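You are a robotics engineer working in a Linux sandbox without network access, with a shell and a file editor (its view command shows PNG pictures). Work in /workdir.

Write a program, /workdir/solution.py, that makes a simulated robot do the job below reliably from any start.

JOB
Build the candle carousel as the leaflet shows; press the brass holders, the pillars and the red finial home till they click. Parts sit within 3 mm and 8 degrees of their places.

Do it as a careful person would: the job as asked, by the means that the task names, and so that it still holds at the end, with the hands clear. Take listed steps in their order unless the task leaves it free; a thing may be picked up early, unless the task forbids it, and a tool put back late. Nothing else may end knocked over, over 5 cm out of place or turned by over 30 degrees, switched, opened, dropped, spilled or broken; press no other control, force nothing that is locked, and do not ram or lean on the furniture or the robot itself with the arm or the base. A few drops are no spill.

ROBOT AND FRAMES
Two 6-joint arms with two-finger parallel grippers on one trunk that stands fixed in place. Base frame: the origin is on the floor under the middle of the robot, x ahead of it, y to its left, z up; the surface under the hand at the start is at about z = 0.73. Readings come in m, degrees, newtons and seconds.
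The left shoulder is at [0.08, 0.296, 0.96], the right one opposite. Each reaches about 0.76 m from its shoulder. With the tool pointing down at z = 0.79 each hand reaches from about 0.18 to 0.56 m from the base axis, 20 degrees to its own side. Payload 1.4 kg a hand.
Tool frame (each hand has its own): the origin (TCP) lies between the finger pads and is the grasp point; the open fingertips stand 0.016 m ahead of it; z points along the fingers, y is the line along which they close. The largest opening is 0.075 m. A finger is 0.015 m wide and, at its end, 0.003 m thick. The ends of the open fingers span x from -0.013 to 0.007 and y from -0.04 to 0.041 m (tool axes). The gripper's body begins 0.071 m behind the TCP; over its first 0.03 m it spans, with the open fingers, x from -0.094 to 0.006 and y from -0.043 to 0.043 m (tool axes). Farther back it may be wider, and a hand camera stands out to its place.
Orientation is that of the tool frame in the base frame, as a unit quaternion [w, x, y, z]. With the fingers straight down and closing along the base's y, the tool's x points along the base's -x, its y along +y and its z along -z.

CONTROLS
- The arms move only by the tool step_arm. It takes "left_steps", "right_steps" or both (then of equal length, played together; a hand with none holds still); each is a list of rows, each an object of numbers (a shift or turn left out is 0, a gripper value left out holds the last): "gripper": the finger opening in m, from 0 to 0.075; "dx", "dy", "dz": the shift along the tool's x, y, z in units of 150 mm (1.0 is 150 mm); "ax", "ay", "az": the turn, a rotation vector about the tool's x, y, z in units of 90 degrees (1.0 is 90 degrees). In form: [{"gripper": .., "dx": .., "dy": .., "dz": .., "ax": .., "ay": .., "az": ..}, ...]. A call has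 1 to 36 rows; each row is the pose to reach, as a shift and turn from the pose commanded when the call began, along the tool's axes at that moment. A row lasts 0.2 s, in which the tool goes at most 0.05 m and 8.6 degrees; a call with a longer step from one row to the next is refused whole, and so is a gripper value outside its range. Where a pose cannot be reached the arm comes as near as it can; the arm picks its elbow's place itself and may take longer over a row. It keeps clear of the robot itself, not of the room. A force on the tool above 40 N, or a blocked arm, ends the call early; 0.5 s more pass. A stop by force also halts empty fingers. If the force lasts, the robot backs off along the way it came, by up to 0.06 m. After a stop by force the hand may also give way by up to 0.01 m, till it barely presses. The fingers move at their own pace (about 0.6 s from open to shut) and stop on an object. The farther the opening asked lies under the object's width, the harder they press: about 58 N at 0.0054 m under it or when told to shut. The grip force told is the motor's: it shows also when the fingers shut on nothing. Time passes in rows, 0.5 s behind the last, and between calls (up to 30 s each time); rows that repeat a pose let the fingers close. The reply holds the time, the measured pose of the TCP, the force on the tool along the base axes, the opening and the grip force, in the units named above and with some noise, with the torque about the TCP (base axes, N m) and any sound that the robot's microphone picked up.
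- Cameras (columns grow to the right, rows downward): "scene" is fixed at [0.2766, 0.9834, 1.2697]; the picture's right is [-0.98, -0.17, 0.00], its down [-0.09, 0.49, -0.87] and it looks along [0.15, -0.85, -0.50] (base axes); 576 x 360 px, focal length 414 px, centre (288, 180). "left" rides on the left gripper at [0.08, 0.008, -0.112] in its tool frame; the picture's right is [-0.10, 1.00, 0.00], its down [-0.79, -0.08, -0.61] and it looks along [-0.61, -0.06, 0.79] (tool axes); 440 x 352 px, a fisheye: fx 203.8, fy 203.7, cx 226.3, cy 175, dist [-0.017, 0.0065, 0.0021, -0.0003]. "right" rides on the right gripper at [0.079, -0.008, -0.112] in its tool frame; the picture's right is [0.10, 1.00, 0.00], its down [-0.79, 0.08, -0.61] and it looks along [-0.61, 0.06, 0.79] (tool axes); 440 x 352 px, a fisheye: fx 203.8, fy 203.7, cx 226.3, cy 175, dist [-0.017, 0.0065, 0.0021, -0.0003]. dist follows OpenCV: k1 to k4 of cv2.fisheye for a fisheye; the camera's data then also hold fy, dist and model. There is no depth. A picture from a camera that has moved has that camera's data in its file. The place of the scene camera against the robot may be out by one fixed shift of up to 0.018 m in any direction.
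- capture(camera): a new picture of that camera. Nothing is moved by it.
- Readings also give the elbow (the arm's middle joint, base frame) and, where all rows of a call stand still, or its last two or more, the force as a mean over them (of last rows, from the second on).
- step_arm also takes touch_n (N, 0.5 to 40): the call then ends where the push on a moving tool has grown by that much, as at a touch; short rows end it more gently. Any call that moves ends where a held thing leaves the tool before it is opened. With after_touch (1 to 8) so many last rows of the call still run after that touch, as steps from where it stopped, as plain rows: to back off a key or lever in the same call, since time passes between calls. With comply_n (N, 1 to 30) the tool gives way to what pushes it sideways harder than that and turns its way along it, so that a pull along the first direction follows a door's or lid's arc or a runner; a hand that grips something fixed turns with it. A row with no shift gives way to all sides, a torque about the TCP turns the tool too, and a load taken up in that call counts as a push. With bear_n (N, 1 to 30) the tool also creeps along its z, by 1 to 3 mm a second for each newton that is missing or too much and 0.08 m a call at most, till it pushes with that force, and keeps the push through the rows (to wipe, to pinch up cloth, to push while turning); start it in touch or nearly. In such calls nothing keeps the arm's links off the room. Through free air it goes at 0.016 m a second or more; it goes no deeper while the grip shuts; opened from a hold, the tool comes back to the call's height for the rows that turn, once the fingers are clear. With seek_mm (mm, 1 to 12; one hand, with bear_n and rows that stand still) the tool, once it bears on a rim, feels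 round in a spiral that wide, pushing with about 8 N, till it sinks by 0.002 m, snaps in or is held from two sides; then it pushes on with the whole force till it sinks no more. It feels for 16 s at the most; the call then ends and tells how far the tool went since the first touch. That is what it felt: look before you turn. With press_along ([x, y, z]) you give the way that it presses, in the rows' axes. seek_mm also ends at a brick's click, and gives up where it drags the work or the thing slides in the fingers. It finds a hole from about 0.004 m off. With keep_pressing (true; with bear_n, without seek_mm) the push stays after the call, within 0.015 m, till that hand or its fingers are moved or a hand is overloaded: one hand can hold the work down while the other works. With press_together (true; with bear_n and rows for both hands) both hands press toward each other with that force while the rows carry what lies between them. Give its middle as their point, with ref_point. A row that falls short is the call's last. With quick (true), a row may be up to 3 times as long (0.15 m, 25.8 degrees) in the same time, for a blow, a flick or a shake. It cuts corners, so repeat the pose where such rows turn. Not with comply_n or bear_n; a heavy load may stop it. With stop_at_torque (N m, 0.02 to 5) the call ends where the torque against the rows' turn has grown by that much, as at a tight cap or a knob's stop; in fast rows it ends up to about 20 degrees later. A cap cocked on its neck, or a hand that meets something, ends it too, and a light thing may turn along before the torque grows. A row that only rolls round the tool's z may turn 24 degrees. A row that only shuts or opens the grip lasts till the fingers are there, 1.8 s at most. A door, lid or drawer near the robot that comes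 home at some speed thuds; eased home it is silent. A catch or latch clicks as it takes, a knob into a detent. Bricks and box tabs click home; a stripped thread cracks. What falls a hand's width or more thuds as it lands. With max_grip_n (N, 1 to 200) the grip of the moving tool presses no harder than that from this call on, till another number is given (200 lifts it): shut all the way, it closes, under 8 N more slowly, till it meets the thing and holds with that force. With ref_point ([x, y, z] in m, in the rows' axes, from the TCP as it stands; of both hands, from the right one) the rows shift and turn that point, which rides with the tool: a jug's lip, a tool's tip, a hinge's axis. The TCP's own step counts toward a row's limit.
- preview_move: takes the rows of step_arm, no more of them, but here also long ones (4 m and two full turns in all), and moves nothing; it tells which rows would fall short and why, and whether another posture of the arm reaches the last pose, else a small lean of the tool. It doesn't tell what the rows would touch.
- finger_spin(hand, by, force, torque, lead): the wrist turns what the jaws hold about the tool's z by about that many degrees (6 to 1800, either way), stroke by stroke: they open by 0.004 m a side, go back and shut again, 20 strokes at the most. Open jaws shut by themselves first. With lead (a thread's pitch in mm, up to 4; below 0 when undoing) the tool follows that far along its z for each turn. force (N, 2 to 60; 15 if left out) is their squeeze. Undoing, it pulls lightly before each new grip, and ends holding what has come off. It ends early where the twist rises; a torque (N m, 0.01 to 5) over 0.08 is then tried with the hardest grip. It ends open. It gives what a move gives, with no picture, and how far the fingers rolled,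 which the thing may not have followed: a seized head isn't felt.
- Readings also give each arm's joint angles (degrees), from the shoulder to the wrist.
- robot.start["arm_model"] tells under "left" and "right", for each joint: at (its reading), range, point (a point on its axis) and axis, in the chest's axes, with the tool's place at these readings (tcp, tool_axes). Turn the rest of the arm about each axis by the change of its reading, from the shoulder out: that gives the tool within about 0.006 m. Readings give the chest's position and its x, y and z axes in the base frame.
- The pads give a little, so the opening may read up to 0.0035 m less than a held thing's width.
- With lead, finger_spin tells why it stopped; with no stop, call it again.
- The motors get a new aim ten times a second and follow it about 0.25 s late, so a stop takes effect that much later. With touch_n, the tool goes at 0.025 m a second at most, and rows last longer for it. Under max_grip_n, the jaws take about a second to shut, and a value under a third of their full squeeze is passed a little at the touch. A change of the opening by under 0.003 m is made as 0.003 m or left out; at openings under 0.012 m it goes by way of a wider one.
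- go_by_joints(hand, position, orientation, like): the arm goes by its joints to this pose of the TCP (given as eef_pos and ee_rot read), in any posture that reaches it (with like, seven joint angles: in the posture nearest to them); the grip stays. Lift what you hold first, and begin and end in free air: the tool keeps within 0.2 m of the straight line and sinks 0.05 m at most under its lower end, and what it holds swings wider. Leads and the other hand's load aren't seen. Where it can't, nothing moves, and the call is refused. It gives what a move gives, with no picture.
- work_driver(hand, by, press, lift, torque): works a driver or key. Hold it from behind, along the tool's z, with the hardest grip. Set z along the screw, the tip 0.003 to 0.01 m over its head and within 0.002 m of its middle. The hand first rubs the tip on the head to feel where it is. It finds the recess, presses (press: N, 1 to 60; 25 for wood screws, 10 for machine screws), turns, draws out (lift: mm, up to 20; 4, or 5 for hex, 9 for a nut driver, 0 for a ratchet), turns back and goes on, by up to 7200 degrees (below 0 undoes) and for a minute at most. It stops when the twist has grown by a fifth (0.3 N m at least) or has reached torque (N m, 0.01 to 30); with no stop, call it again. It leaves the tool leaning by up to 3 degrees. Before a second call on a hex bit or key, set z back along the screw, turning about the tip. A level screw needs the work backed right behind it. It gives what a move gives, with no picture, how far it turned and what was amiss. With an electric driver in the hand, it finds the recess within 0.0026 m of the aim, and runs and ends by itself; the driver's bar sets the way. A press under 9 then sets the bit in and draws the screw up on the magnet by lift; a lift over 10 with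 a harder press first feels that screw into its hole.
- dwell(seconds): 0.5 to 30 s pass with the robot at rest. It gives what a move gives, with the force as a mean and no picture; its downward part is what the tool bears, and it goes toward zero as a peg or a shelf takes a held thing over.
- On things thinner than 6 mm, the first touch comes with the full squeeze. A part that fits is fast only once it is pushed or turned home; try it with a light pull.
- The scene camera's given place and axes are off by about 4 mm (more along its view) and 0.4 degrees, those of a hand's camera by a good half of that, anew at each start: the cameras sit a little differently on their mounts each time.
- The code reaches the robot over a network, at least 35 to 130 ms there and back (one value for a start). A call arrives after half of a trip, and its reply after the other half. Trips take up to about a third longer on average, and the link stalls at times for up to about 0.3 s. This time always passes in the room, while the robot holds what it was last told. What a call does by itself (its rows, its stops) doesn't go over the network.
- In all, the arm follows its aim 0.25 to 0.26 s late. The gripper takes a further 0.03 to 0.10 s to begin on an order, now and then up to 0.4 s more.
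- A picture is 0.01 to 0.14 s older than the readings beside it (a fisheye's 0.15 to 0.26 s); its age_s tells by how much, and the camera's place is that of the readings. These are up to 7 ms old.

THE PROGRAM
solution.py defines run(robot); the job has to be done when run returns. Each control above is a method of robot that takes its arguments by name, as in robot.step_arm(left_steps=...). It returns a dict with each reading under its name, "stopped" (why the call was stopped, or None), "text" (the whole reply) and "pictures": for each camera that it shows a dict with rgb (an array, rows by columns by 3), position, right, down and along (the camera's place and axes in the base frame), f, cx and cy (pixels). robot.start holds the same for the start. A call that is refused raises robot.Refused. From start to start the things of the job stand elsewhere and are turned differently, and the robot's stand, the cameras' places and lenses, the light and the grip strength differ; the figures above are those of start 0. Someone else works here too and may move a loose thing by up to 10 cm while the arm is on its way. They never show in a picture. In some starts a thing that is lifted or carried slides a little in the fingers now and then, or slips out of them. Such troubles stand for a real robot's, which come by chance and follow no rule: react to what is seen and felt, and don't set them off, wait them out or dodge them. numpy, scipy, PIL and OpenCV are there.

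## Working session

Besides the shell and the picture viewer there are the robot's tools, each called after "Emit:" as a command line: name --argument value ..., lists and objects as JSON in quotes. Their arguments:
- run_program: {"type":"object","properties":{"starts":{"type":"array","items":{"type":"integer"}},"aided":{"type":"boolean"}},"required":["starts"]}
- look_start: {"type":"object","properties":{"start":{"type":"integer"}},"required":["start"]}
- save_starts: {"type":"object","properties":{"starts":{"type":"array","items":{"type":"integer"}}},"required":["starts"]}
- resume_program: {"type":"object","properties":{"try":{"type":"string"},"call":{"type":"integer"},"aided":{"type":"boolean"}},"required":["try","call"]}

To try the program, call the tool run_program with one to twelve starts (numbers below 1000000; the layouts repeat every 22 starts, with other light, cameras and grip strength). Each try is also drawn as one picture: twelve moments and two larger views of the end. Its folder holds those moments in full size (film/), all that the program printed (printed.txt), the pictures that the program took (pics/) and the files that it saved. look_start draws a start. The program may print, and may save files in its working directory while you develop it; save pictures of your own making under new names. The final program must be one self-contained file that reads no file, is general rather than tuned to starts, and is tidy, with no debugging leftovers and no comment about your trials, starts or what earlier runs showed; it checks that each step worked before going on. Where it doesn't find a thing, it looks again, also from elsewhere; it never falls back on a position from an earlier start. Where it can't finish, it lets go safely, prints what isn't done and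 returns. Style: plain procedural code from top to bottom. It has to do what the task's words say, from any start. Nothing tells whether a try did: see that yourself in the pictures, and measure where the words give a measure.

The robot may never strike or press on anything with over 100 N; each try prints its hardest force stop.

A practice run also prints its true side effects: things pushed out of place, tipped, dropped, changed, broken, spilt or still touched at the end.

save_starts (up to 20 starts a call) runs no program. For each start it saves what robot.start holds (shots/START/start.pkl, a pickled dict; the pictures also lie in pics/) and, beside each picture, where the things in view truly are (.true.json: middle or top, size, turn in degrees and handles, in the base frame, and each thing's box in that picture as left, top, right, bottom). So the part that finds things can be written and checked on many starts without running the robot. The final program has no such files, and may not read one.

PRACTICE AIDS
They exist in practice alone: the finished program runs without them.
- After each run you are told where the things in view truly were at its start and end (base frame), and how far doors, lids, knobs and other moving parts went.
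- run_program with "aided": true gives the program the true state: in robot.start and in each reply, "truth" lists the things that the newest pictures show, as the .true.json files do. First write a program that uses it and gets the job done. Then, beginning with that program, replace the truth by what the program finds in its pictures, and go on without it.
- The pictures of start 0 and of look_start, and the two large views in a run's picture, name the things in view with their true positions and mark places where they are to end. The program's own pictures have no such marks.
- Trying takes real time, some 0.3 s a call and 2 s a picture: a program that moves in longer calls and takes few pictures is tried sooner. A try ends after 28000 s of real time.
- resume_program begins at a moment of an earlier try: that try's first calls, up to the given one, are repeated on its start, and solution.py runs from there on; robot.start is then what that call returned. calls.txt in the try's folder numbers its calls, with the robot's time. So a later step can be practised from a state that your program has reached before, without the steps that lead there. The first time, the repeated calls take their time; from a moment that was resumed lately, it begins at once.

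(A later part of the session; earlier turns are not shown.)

```bash
cd /workdir && cat src/85_handle.py
```

```text
# ---------------------------------------------------------------- taking a part and laying it down

def opening_for(name):
    return GRIPS[WORLD[name]['kind']][1] / 1000


def holding(hand, name):
    width = GRIPS[WORLD[name]['kind']][0] / 1000
    return max(width - .005, .002) < ARM[hand]['opening'] < width + .011


def raised(T, height):
    return pose(UP * height) @ T


def in_grip(hand, name, shift, rotation):
    """The covariance of a held part's pose: it slides along the pads, and turns most easily about the line between them."""
    T, arm = where(hand), np.eye(6)
    arm[:3, 3:] = np.cross(np.eye(3), where(name)[:3, 3] - apply(T, PAD)).T
    A = arm @ block_diag(T[:3, :3], T[:3, :3])
    return A @ spread((shift, .7, shift), (rotation, 2 * rotation, rotation)) @ A.T


def standoff(hand, name, T):
    """The pose from which the open hand goes straight to the tool pose T."""
    options = np.array([backed(T, distance) for distance in (.045, .055, .07, .085, .1)])
    Q = inverse(hand, options)
    gap = room(hand, Q, hand_balls(opening_for(name)), obstacles(hand, other_arm=False))
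    return options[np.argmax(np.minimum(gap, .012) - (leeway(Q) < 1) - 1e-4 * np.arange(len(Q)))]


def let_go(robot, hand, name, parent):
    """Opens the fingers and draws them back; the part now rides on its new parent."""
    grip(robot, hand, opening_for(name))
    add(name, where(name), parent)
    glide(robot, hand, standoff(hand, name, where(hand)), .014)


def lose(robot, name):
    """Forgets where a part was, and looks for it."""
    near = middle(name)
    say('LOST', name, rel(name))  #D
    del WORLD[name]
    for hand in SIDE:
        if where(hand)[2, 3] < MAT + .12 and room(hand, ARM[hand]['true'][None], own_balls(hand), obstacles(hand))[0] < .02:
            glide(robot, hand, backed(where(hand), .04), .014)
    return survey(robot, near=near)


def widest(hand, name, T):
    """The widest opening with which the hand can safely come to the tool pose T."""
    Q, scene = inverse(hand, np.array([backed(T, distance) for distance in (0, .02, .045)])), obstacles(hand, [name], False)
    openings = opening_for(name) + np.array([.024, .016, .008, 0])
    gap = np.array([room(hand, Q, hand_balls(opening), scene).min() for opening in openings])
    return openings[np.argmax(gap >= min(gap[-1] - .0005, .01))]


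def square_up(name, T):
    """Turns the frame of a round part about its axis until the tool pose T closes along its y."""
    if WORLD[name]['kind'] not in ('crossbar', 'turntable', 'fan'):
        x, y, _ = T[:3, 1] @ where(name)[:3, :3]
        put(name, where(name) @ spin(2, np.arctan2(y, x) - np.pi / 2))


def approach(robot, name, seats, detour):
    """Brings an open hand before a part and has a close look; returns the hand and its pose for the grip, or None."""
    thing, side_looks = WORLD[name], 0
    for _ in range(6):
        cost, hand, T = plan(name, seats, detour)
        say('  plan', name, rel(name), 'cost %.1f' % cost, hand, '' if hand is None else lean_of(inv(where(name)) @ T))  #D
        if hand is None:
            break
        square_up(name, T)
        hold, before = inv(where(name)) @ T, where(name)
        make_room(robot, hand)
        if not go(robot, hand, standoff(hand, name, T), widest(hand, name, T)):
            thing['tried'].append(T)
            continue
        view = look(robot, hand, bare=True)
        found = still_there(name, view) or hidden(name, view) or thing['seat']
        if found and thing['lead'] < .15 and not side_looks:
            side_looks, found, hand = 1, look_closer(robot, name), None
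        if not found:
            lose(robot, name)
            break
        if thing['kind'] in ('turntable', 'crossbar'):
            options = where(name) @ likes(thing['kind']) @ hold
        else:
            options = [pose(where(name)[:3, 3], aligned(before[:3, 2], where(name)[:3, 2]) @ before[:3, :3]) @ hold]
        kept = min(options, key=lambda option: norm(change(T, option)))
        if hand and norm(change(T, kept) * [1, 1, 1, .08, .08, .08]) < .018:
            if strain(hand, name, kept, .04) + min(choose(hand, name, hold[None], seats, detour)[0][0], TUMBLE) < cost + 1:
                return hand, kept
    return None, None


def regard(hand, name, views):
    """Measures a held part anew, from several guesses at how it has turned between the pads."""
    pad = where(hand) @ pose(PAD)
    turns = range(-180, 180, 20) if WORLD[name]['kind'] in ('holder', 'fir', 'finial') else range(-30, 31, 15)
    before = where(name)
    examine(name, views, pad @ spin(1, np.radians(turns)) @ inv(pad) @ before, in_grip(hand, name, 4, 4))
    if WORLD[name]['lead'] < .04 and angle(before[:3, 2], where(name)[:3, 2]) > 25:
        put(name, before)


def take(robot, name, seats, detour):
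    """Grips a part, and lifts it unless it is already in its seat; returns the hand that has it, or None."""
    thing = WORLD[name]
    hand, T = approach(robot, name, seats, detour)
    if hand is None:
        return None
    thing['tried'].append(T)
    hold = inv(where(name)) @ T
    if norm(change(where(hand), standoff(hand, name, T)) * [1, 1, 1, .08, .08, .08]) > .006:
        glide(robot, hand, standoff(hand, name, T), .014)
    glide(robot, hand, backed(T, .002))
    view = look(robot, hand)
    start = where(name)  #D
    share = fit({name: spread((1.5, 1.5, .7), 1.5)}, [view] + thing['views'][:1])
    total, area = cover(name, [view], [evidence(view, (name,))])
    say('  at', name, 'share %.2f cover %.2f' % (share, total / (area + 30)), mm(change(start, where(name))).round(1), 'miss', (apply(inv(T), apply(where(hand), PAD)) - PAD) * 1000)  #D
    if area > 60 and total < 0 and share < .3:
        lose(robot, name)
        return None
    settle(robot, hand, PAD, apply(where(name) @ hold, PAD), np.full(3, .0016), 3)
    opening = min(ARM[hand]['opening'], WIDE)
    grip(robot, hand, 0)
    if not holding(hand, name):
        say('  MISSED', name, ARM[hand]['opening'])  #D
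        grip(robot, hand, opening)
        lose(robot, name)
        return None
    G = inv(where(hand)) @ where(name)
    G[1, 3] -= apply(G, apply(hold, PAD))[1]
    add(name, where(hand) @ G, hand)
    thing['views'] = []
    if not thing['seat']:
        thing['tried'] = []
        glide(robot, hand, raised(where(hand), .04))
    view = look(robot, hand, touched=bool(thing['seat']))
    share = fit({name: in_grip(hand, name, 2.5, 4)}, [view], wide=True) if holding(hand, name) else 1
    if share < .5:
        regard(hand, name, [view])
    say('  held', name, 'opening %.1f share %.2f' % (ARM[hand]['opening'] * 1000, share), 'moved', mm(change(G, thing['T'])).round(1), lean_of(inv(thing['T'])))  #D
    rekeep(1)  #D
    return hand


def lay_down(robot, hand, name, goal):
    """Puts the part down at a rest on the mat."""
    if not go(robot, hand, raised(goal @ inv(WORLD[name]['T']), .025)):
        return False
    view = look(robot, hand)
    if not holding(hand, name):
        return False
    fit({name: in_grip(hand, name, 1.5, 2.5)}, [view], wide=True)
    glide(robot, hand, raised(goal @ inv(WORLD[name]['T']), .002), .005)
    low = goal[2, 3] + resting(WORLD[name]['kind'], where(name)[:3, :3]) - resting(WORLD[name]['kind'], goal[:3, :3])
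    settle(robot, hand, WORLD[name]['T'][:3, 3], np.r_[where(name)[:2, 3], low + .0005], np.array([.01, .01, .001]), 2)
    let_go(robot, hand, name, None)
    say('  laid', name, rel(name))  #D
    if not still_there(name, look(robot, hand)):
        lose(robot, name)
    return True


# ---------------------------------------------------------------- seating a part

SNAPS = ('holder', 'pillar', 'finial')
FLEX = np.array([900, 600, 900, 300, 300, 300])


def seat_pose(seat):
    parent, place = seat
    return where(parent) @ pose(np.array(place) / 1000)


def offset(name, seat):
    return apply(inv(seat_pose(seat)), where(name)[:3, 3])


def follow_turntable(views, turning=True, tip=None):
    """The seated turntable turns at a breath, and leans in its bearing until the crossbar holds it."""
    lean = .3 if WORLD.get('crossbar', {}).get('seated') else 2.5
    fit({'turntable': spread((.3, .3, .1), (lean, lean, .1))}, views, wide=True)
    if turning:
        face_holes(views, tip)
        fit({'turntable': spread((.3, .3, .1), (lean / 3, lean / 3, 4))}, views)


def follow_base(views):
    """Searches more widely for a base that is not where it was."""
    before, share = where('base'), fit({'base': spread((.5, .5, .01), (.01, .01, .3))}, views)
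    if share < .3:
        found = [fit({'base': spread((reach, reach, .01), (.01, .01, 5))}, views, wide=True) for reach in (25, 15, 5)][-1]
        say('   BASE share %.2f -> %.2f' % (share, found), mm(change(before, where('base'))).round(1))  #D
        if found < share + .2:
            put('base', before)


def measure(robot, hand, name, seat, touched=False):
    """Measures the held part and its seat with both cameras."""
    views = [look(robot, h, touched=touched) for h in (hand, OTHER[hand])]
    if touched:
        follow_base(views)
    free = {name: in_grip(hand, name, 1.5, 2.5), 'base': spread((1, 1, .01), (.01, .01, 1.5))}
    if seat[0] == 'turntable' or WORLD[name]['kind'] == 'crossbar':
        follow_turntable(views, WORLD[name]['kind'] == 'fir')
        free['turntable'] = spread((.3, .3, .1), (.5, .5, 3))
    free.update({view['hand']: view['cov'] + spread(1.5, .3) for view in views})
    share = fit(free, views, wide=touched)
    if share < .35:
        regard(hand, name, views)
        share = fit(free, views)
    rekeep(2)  #D
    say('   measure %.2f' % share, 'off', (offset(name, seat) * 1000).round(1), 'tilt', D((inv(seat_pose(seat)) @ where(name))[:2, 2]).round(1), 'F', ARM[hand]['force'].round(0), 'TT', D(where('turntable')[:2, 2]).round(1) if 'turntable' in free else '')  #D


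def squared(name, seat, height):
    """The held part's pose when it is set square above its seat."""
    T, R = seat_pose(seat), where(name)[:3, :3]
    if WORLD[name]['kind'] == 'crossbar':
        R = where('base')[:3, :3] @ spin(2, np.pi * (R[:, 1] @ where('base')[:3, 1] < 0))[:3, :3]
    else:
        R = aligned(R[:, 2], T[:3, 2]) @ R
    return pose(apply(T, UP * height), R)


def aim(robot, hand, name, seat, entry, aside):
    """Sets the part just above where it enters, such that a turn of the shoulder alone lands it there; returns that height."""
    tip = WORLD[name]['T'][:3, 3]
    arc = jacobian(hand, ARM[hand]['true'], where(name)[:3, 3])[:3, 1]
    for _ in range(2):
        height = np.clip(offset(name, seat)[2] - entry, .001, .005)
        settle(robot, hand, tip, apply(seat_pose(seat), UP * entry) + aside + arc * height / arc[2], np.array([.0004, .0004, .002]), 3)
    height = offset(name, seat)[2] - entry
    say('   aimed', ((where(name)[:3, 3] - arc * height / arc[2] - apply(seat_pose(seat), UP * entry)) * 1000)[:2].round(1), 'from %.1f' % (height * 1000))  #D
    return height


def loading(hand, q, point):
    """By how much the motors' aims must lead for each newton with which a point of the tool is to press straight down."""
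    return -jacobian(hand, q, point)[2] * (1 / STIFFNESS + 1 / FLEX)


def push(robot, hand, name, drop, depth, forces, count, vigour=.2):
    """Lands the part from the height `drop`, then pushes it down by `depth` with a growing force while the wrist wobbles."""
    arm, shoulder_only = ARM[hand], np.eye(6)[1]
    J, load = jacobian(hand, arm['true'], where(name)[:3, 3])[:3], loading(hand, arm['true'], where(name)[:3, 3])
    start, land = arm['q'] + arm['sag'] + shoulder_only * arm['lag'], -shoulder_only * max(drop, 0) / J[2, 1]
    Q = [start + land * f for f in np.linspace(0, 1, 5)] if drop > 0 else []
    if depth > .008:
        sink = inverse(hand, raised(where(hand), -depth)) - arm['true']
        start = start + (1 - shoulder_only) * arm['lag'] * np.clip(sink / np.radians(1), -1, 1)
    else:
        ease_of = np.diag([.01, 1, .05, 1, 1, .05])
        sink = ease_of @ J.T @ np.linalg.solve(J @ ease_of @ J.T + 1e-4 * np.eye(3), -UP * depth)
    for i, (f, force) in enumerate(zip(np.linspace(0, 1, count), np.linspace(*forces, count))):
        swing = (1.6 * arm['lag'] + vigour * min(force, 10) * norm(J.T) / STIFFNESS) * (i < count - 1)
        wobble = swing * [0, 0, 0, np.cos(i * np.pi / 2), np.sin(i * np.pi / 2), 0]
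        Q.append(start + land + sink * f + force * load + wobble)
    done = command(robot, hand, np.array(Q))
    say('   pushed %.0f N' % forces[1], 'reads', (offset_now(name) * 1000).round(1), 'F', arm['force'].round(0))  #D
    relax(robot, hand)
    return done


def relax(robot, hand):
    """Takes the load off the arm where it is."""
    arm = ARM[hand]
    command(robot, hand, np.linspace(arm['aim'], arm['q'] + arm['sag'] - .5 * np.eye(6)[1] * arm['lag'], 4)[1:])


def rims(kind, seat):
    """The rims that a part meets on its way down: for each, the seat to aim at, and its height above that."""
    entry, spindle = GRIPS[kind][3] / 1000, ('turntable', (0, 0, 135 - SPINDLE))
    return [(spindle, entry), (spindle, .019), (seat, .014)] if kind == 'crossbar' else [(seat, entry)]


def rims_passed(name, seat):
    inside = norm(offset(name, rims(WORLD[name]['kind'], seat)[0][0])[:2]) < .011
    return sum(inside and offset(name, place)[2] < entry - .0022 for place, entry in rims(WORLD[name]['kind'], seat))


def enter(robot, hand, name, seat):
    """Works the part past each rim on its way; tells whether it did. It is never lifted back over a rim."""
    kind, landed = WORLD[name]['kind'], None
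    stages = rims(kind, seat)
    for attempt in range(6 + 4 * len(stages)):
        stage = rims_passed(name, seat)
        if stage == len(stages) or not holding(hand, name):
            break
        place, entry = stages[stage]
        vigour = min(.2 + .15 * attempt, .7) if kind in ('holder', 'pillar') else .2
        if landed == stage and offset(name, place)[2] < entry - .0003 and entry < .05:
            landed = None
            push(robot, hand, name, 0, .003, (3, 8), 12, (vigour + .2) / 2)
        else:
            glide(robot, hand, squared(name, place, entry + (.001 if stage == 2 else .005)) @ inv(WORLD[name]['T']))
            measure(robot, hand, name, seat)
            if rims_passed(name, seat) > stage:
                continue
            landed, aside = stage, RNG.standard_normal(3) * [.0007, .0007, 0] * (attempt > 1 + stage)
            push(robot, hand, name, aim(robot, hand, name, place, entry, aside), .003, (0, 1.5) if entry > .05 else (1, 4), 16, vigour)
        measure(robot, hand, name, seat, True)
    return holding(hand, name) and rims_passed(name, seat) == len(stages)


def lower(robot, hand, name, seat):
    """Lets an entered part down to its seat, as far as it goes with little force."""
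    for attempt in range(3):
        height = offset(name, seat)[2]
        if height < .0015 + .0005 * attempt or not holding(hand, name):
            return
        push(robot, hand, name, 0, height, (1, 3 + 2 * attempt), int(8 + 500 * height))
        measure(robot, hand, name, seat, True)


def clicked():
    return any('snap' in sound or 'click' in sound for sound in SOUNDS)


def press(robot, hand, name):
    """Presses harder and harder until the part clicks."""
    WORLD[name]['presses'] += 1
    for forces in ((2, 9), (6, 15), (10, 21), (14, 27), (18, 32))[:3 + WORLD[name]['presses']]:
        if clicked() or not holding(hand, name) or not push(robot, hand, name, 0, .003, forces, 9):
            return


def surroundings(name, seat):
    """Points around the place where a part meets its seat."""
    entry = GRIPS[WORLD[name]['kind']][3] / 1000
    return apply(seat_pose(seat), np.array([(x, y, entry + z) for x, y in ((.01, 0), (-.01, 0), (0, .01), (0, -.01)) for z in (.002, .012, .03)]))


def inspect(robot, hand, name, seat):
    """Measures a part that was let go in its seat; returns the share of its edges that were found."""
    kind, last, results = WORLD[name]['kind'], np.clip(offset(name, seat)[2], 0, .06), []
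    views = [look(robot, h, touched=True) for h in (hand, OTHER[hand])]
    for height in [0] + [last] * int(last > .003):
        put(name, squared(name, seat, height))
        if seat[0] == 'turntable' or kind == 'turntable':
            follow_turntable(views, kind in ('fir', 'turntable'))
        results.append((fit({name: spread((1, 1, 3), 2)}, views, wide=True), where(name)))
    share, T = max(results, key=lambda result: result[0])
    put(name, T)
    rekeep(2)  #D
    say('  SEATED?', name, 'click', clicked(), 'share %.2f' % share, 'off', (offset(name, seat) * 1000).round(1), 'tilt', D((inv(seat_pose(seat)) @ where(name))[:2, 2]).round(1))  #D
    audit(views)  #D
    return share


def check(robot, hand, name, seat):
    """Finds out whether a part that was let go is home, only part of the way in, or gone."""
    thing, snaps = WORLD[name], WORLD[name]['kind'] in SNAPS
    share = inspect(robot, hand, name, seat)
    if not (snaps and clicked()) and (share < .4 or offset(name, seat)[2] > .0022 or snaps):
        X = surroundings(name, seat)
        watch(robot, OTHER[hand], X, X.mean(0) - (where(hand) @ ARM[hand]['mount'])[:3, 3])
        share = inspect(robot, hand, name, seat)
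    home = offset(name, seat)[2] < (.001 if snaps else .0025) and (not snaps or thing['presses'] > 1)
    if snaps and clicked() or share > .28 and norm(offset(name, seat)[:2]) < .008:
        thing.update(seat=seat, seated=home or snaps and clicked(), lead=1)
        if snaps and thing['seated']:
            put(name, squared(name, seat, 0))
    else:
        lose(robot, name)


def insert(robot, hand, name, seat, goal):
    """Puts the held part into its seat, lets go and checks it. A part that does not get in stays in the hand."""
    thing, other, kind = WORLD[name], OTHER[hand], WORLD[name]['kind']
    entry, T, X = GRIPS[kind][3] / 1000, goal @ inv(thing['T']), surroundings(name, seat)
    NOW['seat'] = seat  #D
    if not thing['seat'] and not go(robot, hand, raised(T, entry + .014)):
        return
    q = inverse(hand, T)
    ahead = [q, q + 7 * loading(hand, q, goal[:3, 3]), inverse(hand, backed(T, .05))]
    watch(robot, other, X, X.mean(0) - (where(hand) @ ARM[hand]['mount'])[:3, 3], ahead)
    if not holding(hand, name):
        return
    SOUNDS.clear()
    measure(robot, hand, name, seat, True)
    now = squared(name, seat, 0) @ inv(thing['T'])
    if not rims_passed(name, seat) and norm(change(T, now) * [1, 1, 1, .08, .08, .08]) > .012 and strain(hand, name, now, entry) > 6:
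        say('  hold changed', lean_of(inv(thing['T'])))  #D
        return
    if not enter(robot, hand, name, seat):
        if holding(hand, name) and not rims_passed(name, seat):
            thing['seat'] = None
            glide(robot, hand, raised(where(hand), max(entry + .014 - offset(name, seat)[2], .005)))
            return
    elif kind in SNAPS:
        park(robot, other)
        press(robot, hand, name)
    else:
        lower(robot, hand, name, seat)
    let_go(robot, hand, name, seat[0])
    check(robot, hand, name, seat)
```

```bash
cd /workdir; cat exp/debug.py exp/full.py exp/modes.py build.py
```

```text
import pickle,time,os
np.set_printoptions(precision=2,suppress=True,linewidth=200)
D=np.degrees; rad=np.radians
LOG=[]; NOW=dict(t=0,tag='',file=None,quiet=False)
def mm(x): return np.r_[x[:3]*1000,D(x[3:])]
def say(*a):
    if NOW['file']: print('%4.0f/%d'%(NOW['t'],len(LOG)),*a,file=NOW['file'],flush=True)
    elif not NOW['quiet']: print(*a)
def heard(hand,r):
    NOW['t']=r['time']; x=[l for l in r['text'].split('\n') if l.strip() and not l.startswith(('left_','right_','chest','time')) and 'joints allow' not in l and 'stops so far' not in l]
    if x or r['stopped']: say('   !!',hand,r['stopped'],x,'F',ARM[hand]['force'])
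def keep(view,tag=''):
    slim={n:{k:v for k,v in t.items() if k!='views'}|{'views':[]} for n,t in WORLD.items()}
    LOG.append(dict(tag=tag,view={k:(v.astype(np.uint8) if k=='image' else v) for k,v in view.items() if k!='colours'},world=pickle.loads(pickle.dumps(slim)),arm=pickle.loads(pickle.dumps(ARM))))
    if NOW['file'] and len(LOG)>3: flush(len(LOG)-4)
    return view
def flush(i):
    if LOG[i] is not None:
        with open('log.pkl','ab') as f: pickle.dump(LOG[i],f)
        LOG[i]=None
MOVES=[]
def record(hand,before,Q,reply):
    import sys
    f=sys._getframe(2); tags=[]
    while f and len(tags)<4: tags.append(f.f_code.co_name); f=f.f_back
    MOVES.append(dict(hand=hand,tags=tags,q0=before['q'],aim0=before['aim'],lag=before['lag'],sag=before['sag'],Q=Q,q1=ARM[hand]['q'],F=ARM[hand]['force'],stopped=reply['stopped'],t=reply['time'],load=[t['kind'] for t in WORLD.values() if t['parent']==hand]))
def rekeep(n):
    for l in LOG[-n:]:
        l['world']=pickle.loads(pickle.dumps({n:{k:v for k,v in t.items() if k!='views'}|{'views':[]} for n,t in WORLD.items()}))
        l['view']['T']=where(l['view']['hand'])@ARM[l['view']['hand']]['mount']
def dump():
    for i in range(len(LOG)): flush(i)
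    pickle.dump(MOVES,open('moves.pkl','wb'))
cv2.setNumThreads(1)
_look=look
def look(robot,hand,bare=False,touched=False):
    T0=where(hand); b0=where('base'); v=keep(_look(robot,hand,bare,touched),hand); x=mm(change(T0,where(hand))); b=mm(change(b0,where('base')))[[0,1,5]]
    if v['fit']<.4 or norm(x[:3])>4 or norm(b)>1: say('   look',hand,'fit %.2f'%v['fit'],'innov',x.round(1),'base',b.round(1))
    return v
def rel(name): 
    T=inv(where('kit'))@where(name); return '%s t%.0f h%.0f'%((T[:3,3]*1000).round(),angle(T[:3,2],UP),D(np.arctan2(T[1,2],T[0,2])))
def lean_of(G): return 'lean %.0f/%.0f at %s'%(D(np.arctan2(-G[2,0],-G[2,2])),D(np.arcsin(G[2,1])),(apply(G,PAD)*1000).round())
def offset_now(name): return offset(name,NOW['seat'])
def checkpoint(tag):
    if NOW['file']:
        w={n:dict(t,views=[{k:(x.astype(np.uint8) if k=='image' else x) for k,x in v.items() if k!='colours'} for v in t['views']]) for n,t in WORLD.items()}
        pickle.dump((w,ARM,RNG.bit_generator.state),open('state_%d.pkl'%NOW['calls'],'wb')); say('== call',NOW['calls'],tag)
def load_state(path):
    w,a,r=pickle.load(open(path,'rb')); WORLD.clear(); WORLD.update(w); ARM.update(a); RNG.bit_generator.state=r
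    for t in WORLD.values():
        for v in t['views']:
            v['image']=v['image'].astype(np.float32); g=np.log(cv2.GaussianBlur(v['image'],(0,0),.6)+10); v['colours']=np.dstack([g[...,0]-g[...,1],g[...,1]-g[...,2],g.mean(2)])
class Counted:
    def __init__(s,r): s.r=r; s.start=r.start; s.Refused=r.Refused
    def __getattr__(s,k):
        def f(**kw):
            NOW['calls']+=1; return getattr(s.r,k)(**kw)
        return f
NOW['calls']=0

def audit(views):
    out=[]
    for n,t in WORLD.items():
        if t['seated'] and t['kind'] not in ('holder','pillar'):
            total,area=cover(n,views,[evidence(v,(n,)) for v in views]); out.append('%s %.2f/%.0f'%(n.replace(' ',''),total/(area+30),area))
    if out: say('   audit',' '.join(out))
_run=run
RESUME=None
def run(robot):
    import traceback
    NOW['file']=open('trace.txt','w'); t=time.time(); robot=Counted(robot)
    try:
        if RESUME: load_state(RESUME); NOW['calls']=int(RESUME.split('_')[-1][:-4]); assemble(robot)
        else: _run(robot)
    except Exception: say(traceback.format_exc()); print(traceback.format_exc()[-600:])
    dump(); print('seated',sum(t['seated'] for t in WORLD.values()),'of 17; robot time %.0f'%NOW['t'],'cpu %.0f'%time.process_time(),'wall %.0f'%(time.time()-t))
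import re
_m=re.search(r'start(\d+)',os.getcwd()); START=int(_m.group(1)) if _m else -1
MODES={}
_build=build
def build(robot,kind):
    only=[v for k,v in MODES.items() if START in k]
    if START<0 and kind=='holder': print(os.getcwd())
    if only and kind not in only[0]: return True
    return _build(robot,kind)
import glob,sys,re
src=''.join(open(f).read() for f in sorted(glob.glob('/workdir/src/*.py')))
dbg=open('/workdir/exp/debug.py').read()
open('/workdir/lib.py','w').write(src+dbg)
if sys.argv[1:]==['final']:
    out=''.join(l for l in src.splitlines(True) if not l.rstrip().endswith('#D')).replace(' as refusal:',':')
else: out=src+dbg+''.join(open(f).read() if f.endswith('.py') else f+'\n' if '=' in f else 'RESUME=%r\n'%glob.glob('/workdir/runs/%s*/state_%s.pkl'%tuple(f.split(':')))[0] for f in sys.argv[1:])
open('/workdir/solution.py','w').write(out.rstrip()+'\n')
```

```bash
cd /workdir && cat tmp/p2.py tmp/world.py tmp/sim.py tmp/ed.py tmp/tv.sh; cat tmp/t3.py
```

```text
import time
from world import *
def at(p,*x): return where(p)@pose(np.array(x)/1000)
def lean(G): return D(np.arctan2(-G[2,0],-G[2,2]))
def step(kind,seats,parent):
    names=[n for n in WORLD if WORLD[n]['kind']==kind and not WORLD[n]['seated']]
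    opts=sorted([plan(n,seats)+(n,) for n in names],key=lambda o:o[0]); c,h,T,n=opts[0]; det=None; out=''
    if c>3:
        res=[]
        for o in opts[:2]:
            d=detours(o[3],seats); res.append(plan(o[3],seats,d)+(o[3],d))
        c,h,T,n,det=min(res,key=lambda o:o[0])
    for _ in range(4):
        if not np.isfinite(c): out+='FAIL'; add(n,seats[0],parent); break
        G=inv(where(n))@T
        if kind not in('crossbar','turntable'):
            put(n,where(n)@spin(2,np.arctan2(G[1,1],G[0,1])-np.pi/2)); G=inv(where(n))@T
        c2,goal,final=choose(h,n,G[None],seats,det); out+='%s%.0f'%(h[0],lean(G))+('x%.0f'%D(np.arcsin(G[2,1])) if kind=='crossbar' else '')
        if final[0]: out+='(%.1f)'%c; add(n,goal[0],parent); break
        add(n,goal[0]); out+='>t%.0f>'%angle(goal[0][:3,2],UP); c,h,T=plan(n,seats,det)
    WORLD[n]['seated']=True; return out
for s in map(int,sys.argv[1:]):
    world(s,np.random.default_rng(s)); t0=time.time(); o=[]
    for n in list(WORLD):
        T=where(n); t=angle(T[:3,2],UP); k=inv(where('kit'))@T
        if n.startswith('holder') and t>100: 
            c=apply(T,[0,0,.0145]); R=(spin(2,np.pi if abs(apply(inv(where('kit')),c)[1])<.41 else np.pi/2)@spin(1,rad(t)))[:3,:3]; add(n,pose(c-R[:,2]*.0145,R))
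        if n=='turntable' and t>20:
            c=apply(T,[0,0,.093]); R=(spin(2,-np.pi/2)@spin(1,rad(t)))[:3,:3]; add(n,pose(c-R[:,2]*.093,R))
    if 'holder 3' not in WORLD: add('holder 3',in_kit(-90,170,0))
    add('finial',in_kit(-100,-365,9.8)@spin(2,s)@spin(1,np.pi/2))
    o.append('H '+' '.join(step('holder',[at('base',x,y,11)],'base') for x,y in HOLDER_HOLES))
    o.append('P '+' '.join(step('pillar',[at('base',x,y,9)],'base') for x,y in PILLAR_HOLES))
    o.append('T '+step('turntable',[at('base',0,0,7)@spin(2,rad(a)) for a in(-15,0,15,30)],'base'))
    f=[]
    for i in range(3):
        add('turntable',at('base',0,0,7)@spin(2,rad(180-(60+120*i)+10)),'base'); f.append(step('fir',[at('turntable',*FIR_HOLES[i],27)],'turntable'))
    o.append('F '+' '.join(f))
    o.append('C '+' '.join(step('candle',[at('base',x,y,23)],'base') for x,y in HOLDER_HOLES))
    o.append('X '+step('crossbar',[at('base',0,0,135)],'base')); o.append('W '+step('fan',[at('base',0,0,153)],'base')); o.append('N '+step('finial',[at('base',0,0,184)],'base'))
    print(s,where('kit')[:2,3]*1000,'%.0fs'%(time.time()-t0),' | '.join(o),flush=True)
"""true layouts as WORLD, for offline planning"""
import sys; sys.path.insert(0,'/workdir'); sys.path.insert(0,'/workdir/tmp')
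import lib; from lib import *
from truth import truth
np.set_printoptions(precision=2,suppress=True,linewidth=200)
def arms():
    for h in SIDE:
        ARM[h]=dict(error=np.zeros(20),opening=.075,mount=MOUNT[h],slack=np.zeros(6))
        ARM[h]['T']=pointing(SHOULDER[h]+[.15,.15*SIDE[h],.03],30*SIDE[h],0); ARM[h]['q']=ARM[h]['true']=inverse(h,ARM[h]['T'])
KIND={'brass candle holder':'holder','wooden fir':'fir','white turntable':'turntable','fan wheel':'fan'}
MID={'holder':.0145,'fir':.03,'turntable':.093,'fan':.0155}
def world(s,rng=None):
    T=truth(s); b=[t for t in T if t['name']=='carousel base'][0]['centre']; arms(); lay_out(pose((b[0],b[1],MAT))); n={}
    for t in T:
        k=KIND.get(t['name'])
        if k:
            n[k]=n.get(k,-1)+1; R=(spin(2,np.radians(t['yaw']) if rng is None else rng.uniform(0,6.3))@spin(1,np.radians(t['tilt'])))[:3,:3]
            add(f'{k} {n[k]}' if k in('holder','fir') else k,pose(np.array(t['centre'])-R[:,2]*MID[k],R))
"""sim.py START [slip chance] [kinds]: offline stand-in (rendered pictures, crude contact) to exercise the logic of solution.py"""
import sys,os,pickle,importlib.util,time; sys.path.insert(0,'/workdir/tmp')
os.environ['OMP_NUM_THREADS']=os.environ['OPENBLAS_NUM_THREADS']='1'
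from world import *; import lib as W
N=int(sys.argv[1]); SLIP=float(sys.argv[2]) if len(sys.argv)>2 else 0; rng=np.random.default_rng(N)
d=f'/workdir/tmp/sim/sim_start{N}'; os.system(f'rm -rf {d}; mkdir -p {d}'); os.chdir(d)
spec=importlib.util.spec_from_file_location('S','/workdir/solution.py'); S=importlib.util.module_from_spec(spec); spec.loader.exec_module(S); S.calibrate=lambda *a:None
S.checkpoint=lambda tag:None; S.flush=lambda i:S.LOG.__setitem__(i,None)
if len(sys.argv)>3:
    b=S.build; S.build=lambda robot,kind: b(robot,kind) if kind in sys.argv[3] else True
world(N%22,rng); TRUE=WORLD
def rest(n,xy,t,h):
    k=TRUE[n]['kind']; R=spin(2,h)@spin(1,rad(t)); m=R[:3,:3]@SHAPES[k][0]['middle']
    z=[z for z,ok in grounds(np.r_[xy,0][None]) if ok[0]] or [TABLE]
    add(n,pose(np.r_[xy-m[:2],z[-1]+resting(k,R[:3,:3])])@R)
def clear(n,gap=.004):
    b=load_balls(TRUE[n]['kind']); X=apply(where(n),b[:,:3])
    return min((distance(x,X)-b[:,3]).min() for x in bodies(('seen','solid'),[n]) if x['colour']!='mat')>gap
def scatter_part(n,xy,r):
    for i in range(300):
        p=xy+rng.normal(0,r+i*.0005,2); k=apply(inv(where('kit')),np.r_[p,0])
        rest(n,p,rng.choice([t for t in RESTS[TRUE[n]['kind']] if t not in(180,108)][int(TRUE[n]['kind'] in('pillar','candle','turntable')):]),rng.uniform(0,6.3))
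        if clear(n) and -.2<k[0]<.1 and abs(k[1])<.38: return
for n in list(TRUE):
    if TRUE[n]['kind'] in('holder','fir','turntable'):
        t=angle(where(n)[:3,2],UP)
        if t>20:
            xy=middle(n)[:2]; t=min(RESTS[TRUE[n]['kind']],key=lambda r:abs(r-t))
            if n=='turntable': xy=apply(where(n),[0,0,.093])[:2]+[0,.063*np.sin(rad(t))]; rest(n,xy,t,-np.pi/2); continue
            rest(n,xy,t,rng.uniform(0,6.3))
for n,xy in(('holder 3',(-120,190)),('finial',(-120,-340))):
    if n not in TRUE: add(n,np.eye(4)); scatter_part(n,in_kit(*xy)[:2,3],.04)
class R:
    class Refused(Exception): pass
    def __init__(s):
        s.start=pickle.load(open(f'/workdir/shots/{N%22}/start.pkl','rb')); s.t=0; s.q={}; s.aim={}; s.open={h:.075 for h in SIDE}; s.held={h:None for h in SIDE}; s.home=set()
        for h in SIDE: s.q[h]=s.aim[h]=read_joints(s.start,h)
        s.off={h:rng.normal(0,.012,6) for h in SIDE}; s.start=dict(s.start,**s.reply()); s.pic=s.start['pictures']
        y,x=np.mgrid[:230,:440]; s.uv=np.column_stack([x.ravel(),y.ravel()])
    def T(s,h,q=None): return forward(h,(s.q[h] if q is None else q)+s.off[h])
    def reply(s,text='',stopped=None):
        r=dict(time=s.t,text=text,stopped=stopped)
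        for h in SIDE:
            q=D(s.q[h]); g=-SIDE[h]; T=forward(h,s.q[h]); ARM[h]['T']=s.T(h)
            r.update({h+'_joint angles':[g*q[0],q[1],0,q[2],q[3],g*q[4]+90,g*q[5]],h+'_eef_pos':T[:3,3],h+'_ee_rot':np.roll(Rotation.from_matrix(T[:3,:3]).as_quat(),1),h+'_opening':s.open[h],h+'_wrist_force':[0,0,0]})
        return r
    def capture(s,camera):
        v=develop(s.pic[camera]); v['T']=s.T(camera)@MOUNT[camera]; eye=v['T'][:3,3]; Dd=rays(v,s.uv); sc=bodies(VISIBLE); best=np.full(len(Dd),np.inf); col=np.tile(MATERIALS['room'][:3],(len(Dd),1))
        for b in sc:
            t=hit(b,eye,Dd); i=np.nonzero(t<best)[0]; best[i]=t[i]; col[i]=MATERIALS[b['colour']][:3]
            Y=apply(inv(b['T']),eye+Dd[i]*t[i,None])
            for x,y,z,r in b['holes']: col[i[(np.hypot(Y[:,0]-x,Y[:,1]-y)<r)&(abs(Y[:,2]-z)<1e-4)],2]-=.9
        g=col[:,2]+np.log(170)-(col[:,0]-col[:,1])/3; im=np.zeros((352,440,3),np.float32)
        im[:230]=(np.exp(np.column_stack([g+col[:,0],g,g-col[:,1]]))-10).reshape(230,440,3)
        return dict(pictures={camera:dict(s.pic[camera],rgb=np.clip(cv2.GaussianBlur(im,(0,0),.6)+rng.normal(0,1.5,im.shape),0,255).astype(np.uint8))})
    def dwell(s,seconds): s.t+=seconds; return s.reply()
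    def preview_move(s,**kw): return s.reply()
    def go_by_joints(s,hand,position,orientation,like): s.aim[hand]=s.q[hand]; return s.reply()
    def seats(s,k): return [x for x in free_seats(k) if x[0]=='base' or TRUE['turntable']['seated']]
    def step_arm(s,quick=False,max_grip_n=None,**kw):
        (h,rows_),=kw.items(); h=h[:-6]; T0=forward(h,s.aim[h]); text=''; lag=rad([.35,1.4,1,1.2,.7,.5]); s.t+=.5
        for w in rows_:
            s.t+=.2; s.aim[h]=inverse(h,T0@pose(np.array([w['dx'],w['dy'],w['dz']])*.15,turn(np.array([w['ax'],w['ay'],w['az']])*np.pi/2)))
            q=np.clip(s.q[h],s.aim[h]-lag,s.aim[h]+lag); n=s.held[h]
            if n and not TRUE[n]['seated']:
                k=TRUE[n]['kind']; P0=s.T(h)@TRUE[n]['T']; P=s.T(h,q)@TRUE[n]['T']; entry=GRIPS[k][3]/1000
                for seat in s.seats(k):
                    o=seat_pose(seat)[:3,3]; a,b=P0[:3,3]-o,P[:3,3]-o
                    if norm(a[:2])<.012 and b[2]<entry and -.003<a[2]<entry+.03 and P0[2,2]>.95:
                        inside=a[2]<entry-.001 or norm(a[:2]+(b-a)[:2]*(a[2]-entry)/(a[2]-b[2]+1e-9))<.0017
                        if k in SNAPS and inside and (s.aim[h]-s.q[h])@(L:=loading(h,s.q[h],o))/(L@L)>12+hash((N,int(o[0]*1e4),int(o[1]*1e4)))%17 and n not in s.home: s.home.add(n); text+='heard: snap\n'
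                        z=max(b[2],.003*(k in SNAPS and n not in s.home)) if inside else entry
                        P=pose(o+[0,0,z] if inside else np.r_[P0[:2,3],o[2]+z],P0[:3,:3]); q=inverse(h,P@inv(TRUE[n]['T']))-s.off[h]; break
                else:
                    if P[2,3]>.79 and rng.random()<SLIP*travel(q,s.q[h]):
                        s.held[h]=None; scatter_part(n,P[:2,3],.03); s.aim[h]=s.q[h]; S.say('SIM dropped',n,rel(n)); return s.reply('the held thing left the tool','the held thing left the tool')
            s.q[h]=q; ARM[h]['T']=s.T(h)
            if 'gripper' in w:
                if w['gripper']>0:
                    s.open[h]=w['gripper']
                    if n:
                        s.held[h]=None; P=where(n); k=TRUE[n]['kind']; seat=TRUE[n]['seat'] or min(s.seats(k),key=lambda x:norm(offset(n,x)),default=None)
                        if seat and norm(offset(n,seat)[:2])<.012 and offset(n,seat)[2]<.06:
                            add(n,squared(n,seat,0 if k not in SNAPS else offset(n,seat)[2]),seat[0])
                            if k not in SNAPS or n in s.home: TRUE[n].update(seat=seat,seated=True)
                        else: rest(n,middle(n)[:2],min(RESTS[k],key=lambda r:abs(r-angle(P[:3,2],UP))),np.arctan2(P[1,2],P[0,2])) if k not in('fan','crossbar','turntable') else add(n,P)
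                elif not n:
                    s.open[h]=0
                    for m,t in TRUE.items():
                        if t['kind'] in GRIPS:
                            b=load_balls(t['kind']); X=apply(inv(s.T(h))@where(m),b[:,:3])-PAD
                            if (norm(X*[1,.5,1])<.013).any(): s.held[h]=m; s.open[h]=GRIPS[t['kind']][0]/1000-.001; add(m,where(m),h); break
        return s.reply(text)
S.run(R()); print(N,'truly seated',sum(t['seated'] for t in TRUE.values()))
def sub(f,a,b):
    import glob
    f=glob.glob('/workdir/src/'+f+'*')[0] if '/' not in f else f
    s=open(f).read(); assert s.count(a)==1,(f,s.count(a),a); open(f,'w').write(s.replace(a,b))

def swap(f,name,new):
    import glob,re
    f=glob.glob('/workdir/src/'+f+'*')[0]; s=open(f).read()
    m=re.search(r'^def %s\(.*?(?=\n\n\n|\Z)'%name,s,re.S|re.M); assert m,name
    open(f,'w').write(s[:m.start()]+new.strip('\n')+s[m.end():])
#!/bin/bash
# tv.sh RUN START_PATTERN [END_PATTERN] [width]
f=$(ls -d /workdir/runs/$1* | head -1)/trace.txt
awk -v a="$2" -v b="${3:-ZZZZ}" '$0~b{if(f)exit} $0~a{f=1} f' $f | awk '/hardest press/{match($0,/so far: [0-9]+/); k=substr($0,RSTART,RLENGTH); if(k==last && $0!~/heard|force|block|left the/) next; last=k} {print}' | grep -v "== call\|audit\|look .* fit" | tr -s ' ' | cut -c1-${4:-125}
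import sys,glob; sys.path.insert(0,'/workdir/tmp')
from show import *
for r in sys.argv[1:]:
    L=load(r); print(r); last=None
    for i,l in enumerate(L):
        t=l['world'].get('crossbar')
        if t and t['parent'] in SIDE and l['tag']==t['parent']:
            restore(l); h=t['parent']; q=ARM[h]['true']; goal=squared('crossbar',('base',(0,0,135)),.02)@inv(t['T']); B=inv(where('base'))@where('crossbar')
            print(i,h[0],lean_of(inv(t['T'])),'open %.1f'%(ARM[h]['opening']*1000),'q',D(q).round(),'goal leeway %.0f q3 %.0f'%(leeway(inverse(h,goal)),D(inverse(h,goal)[2])),'z %.0f'%(B[2,3]*1000-135),'rpy',D(rotvec(B[:3,:3]))[[1,0,2]].round(1))
```

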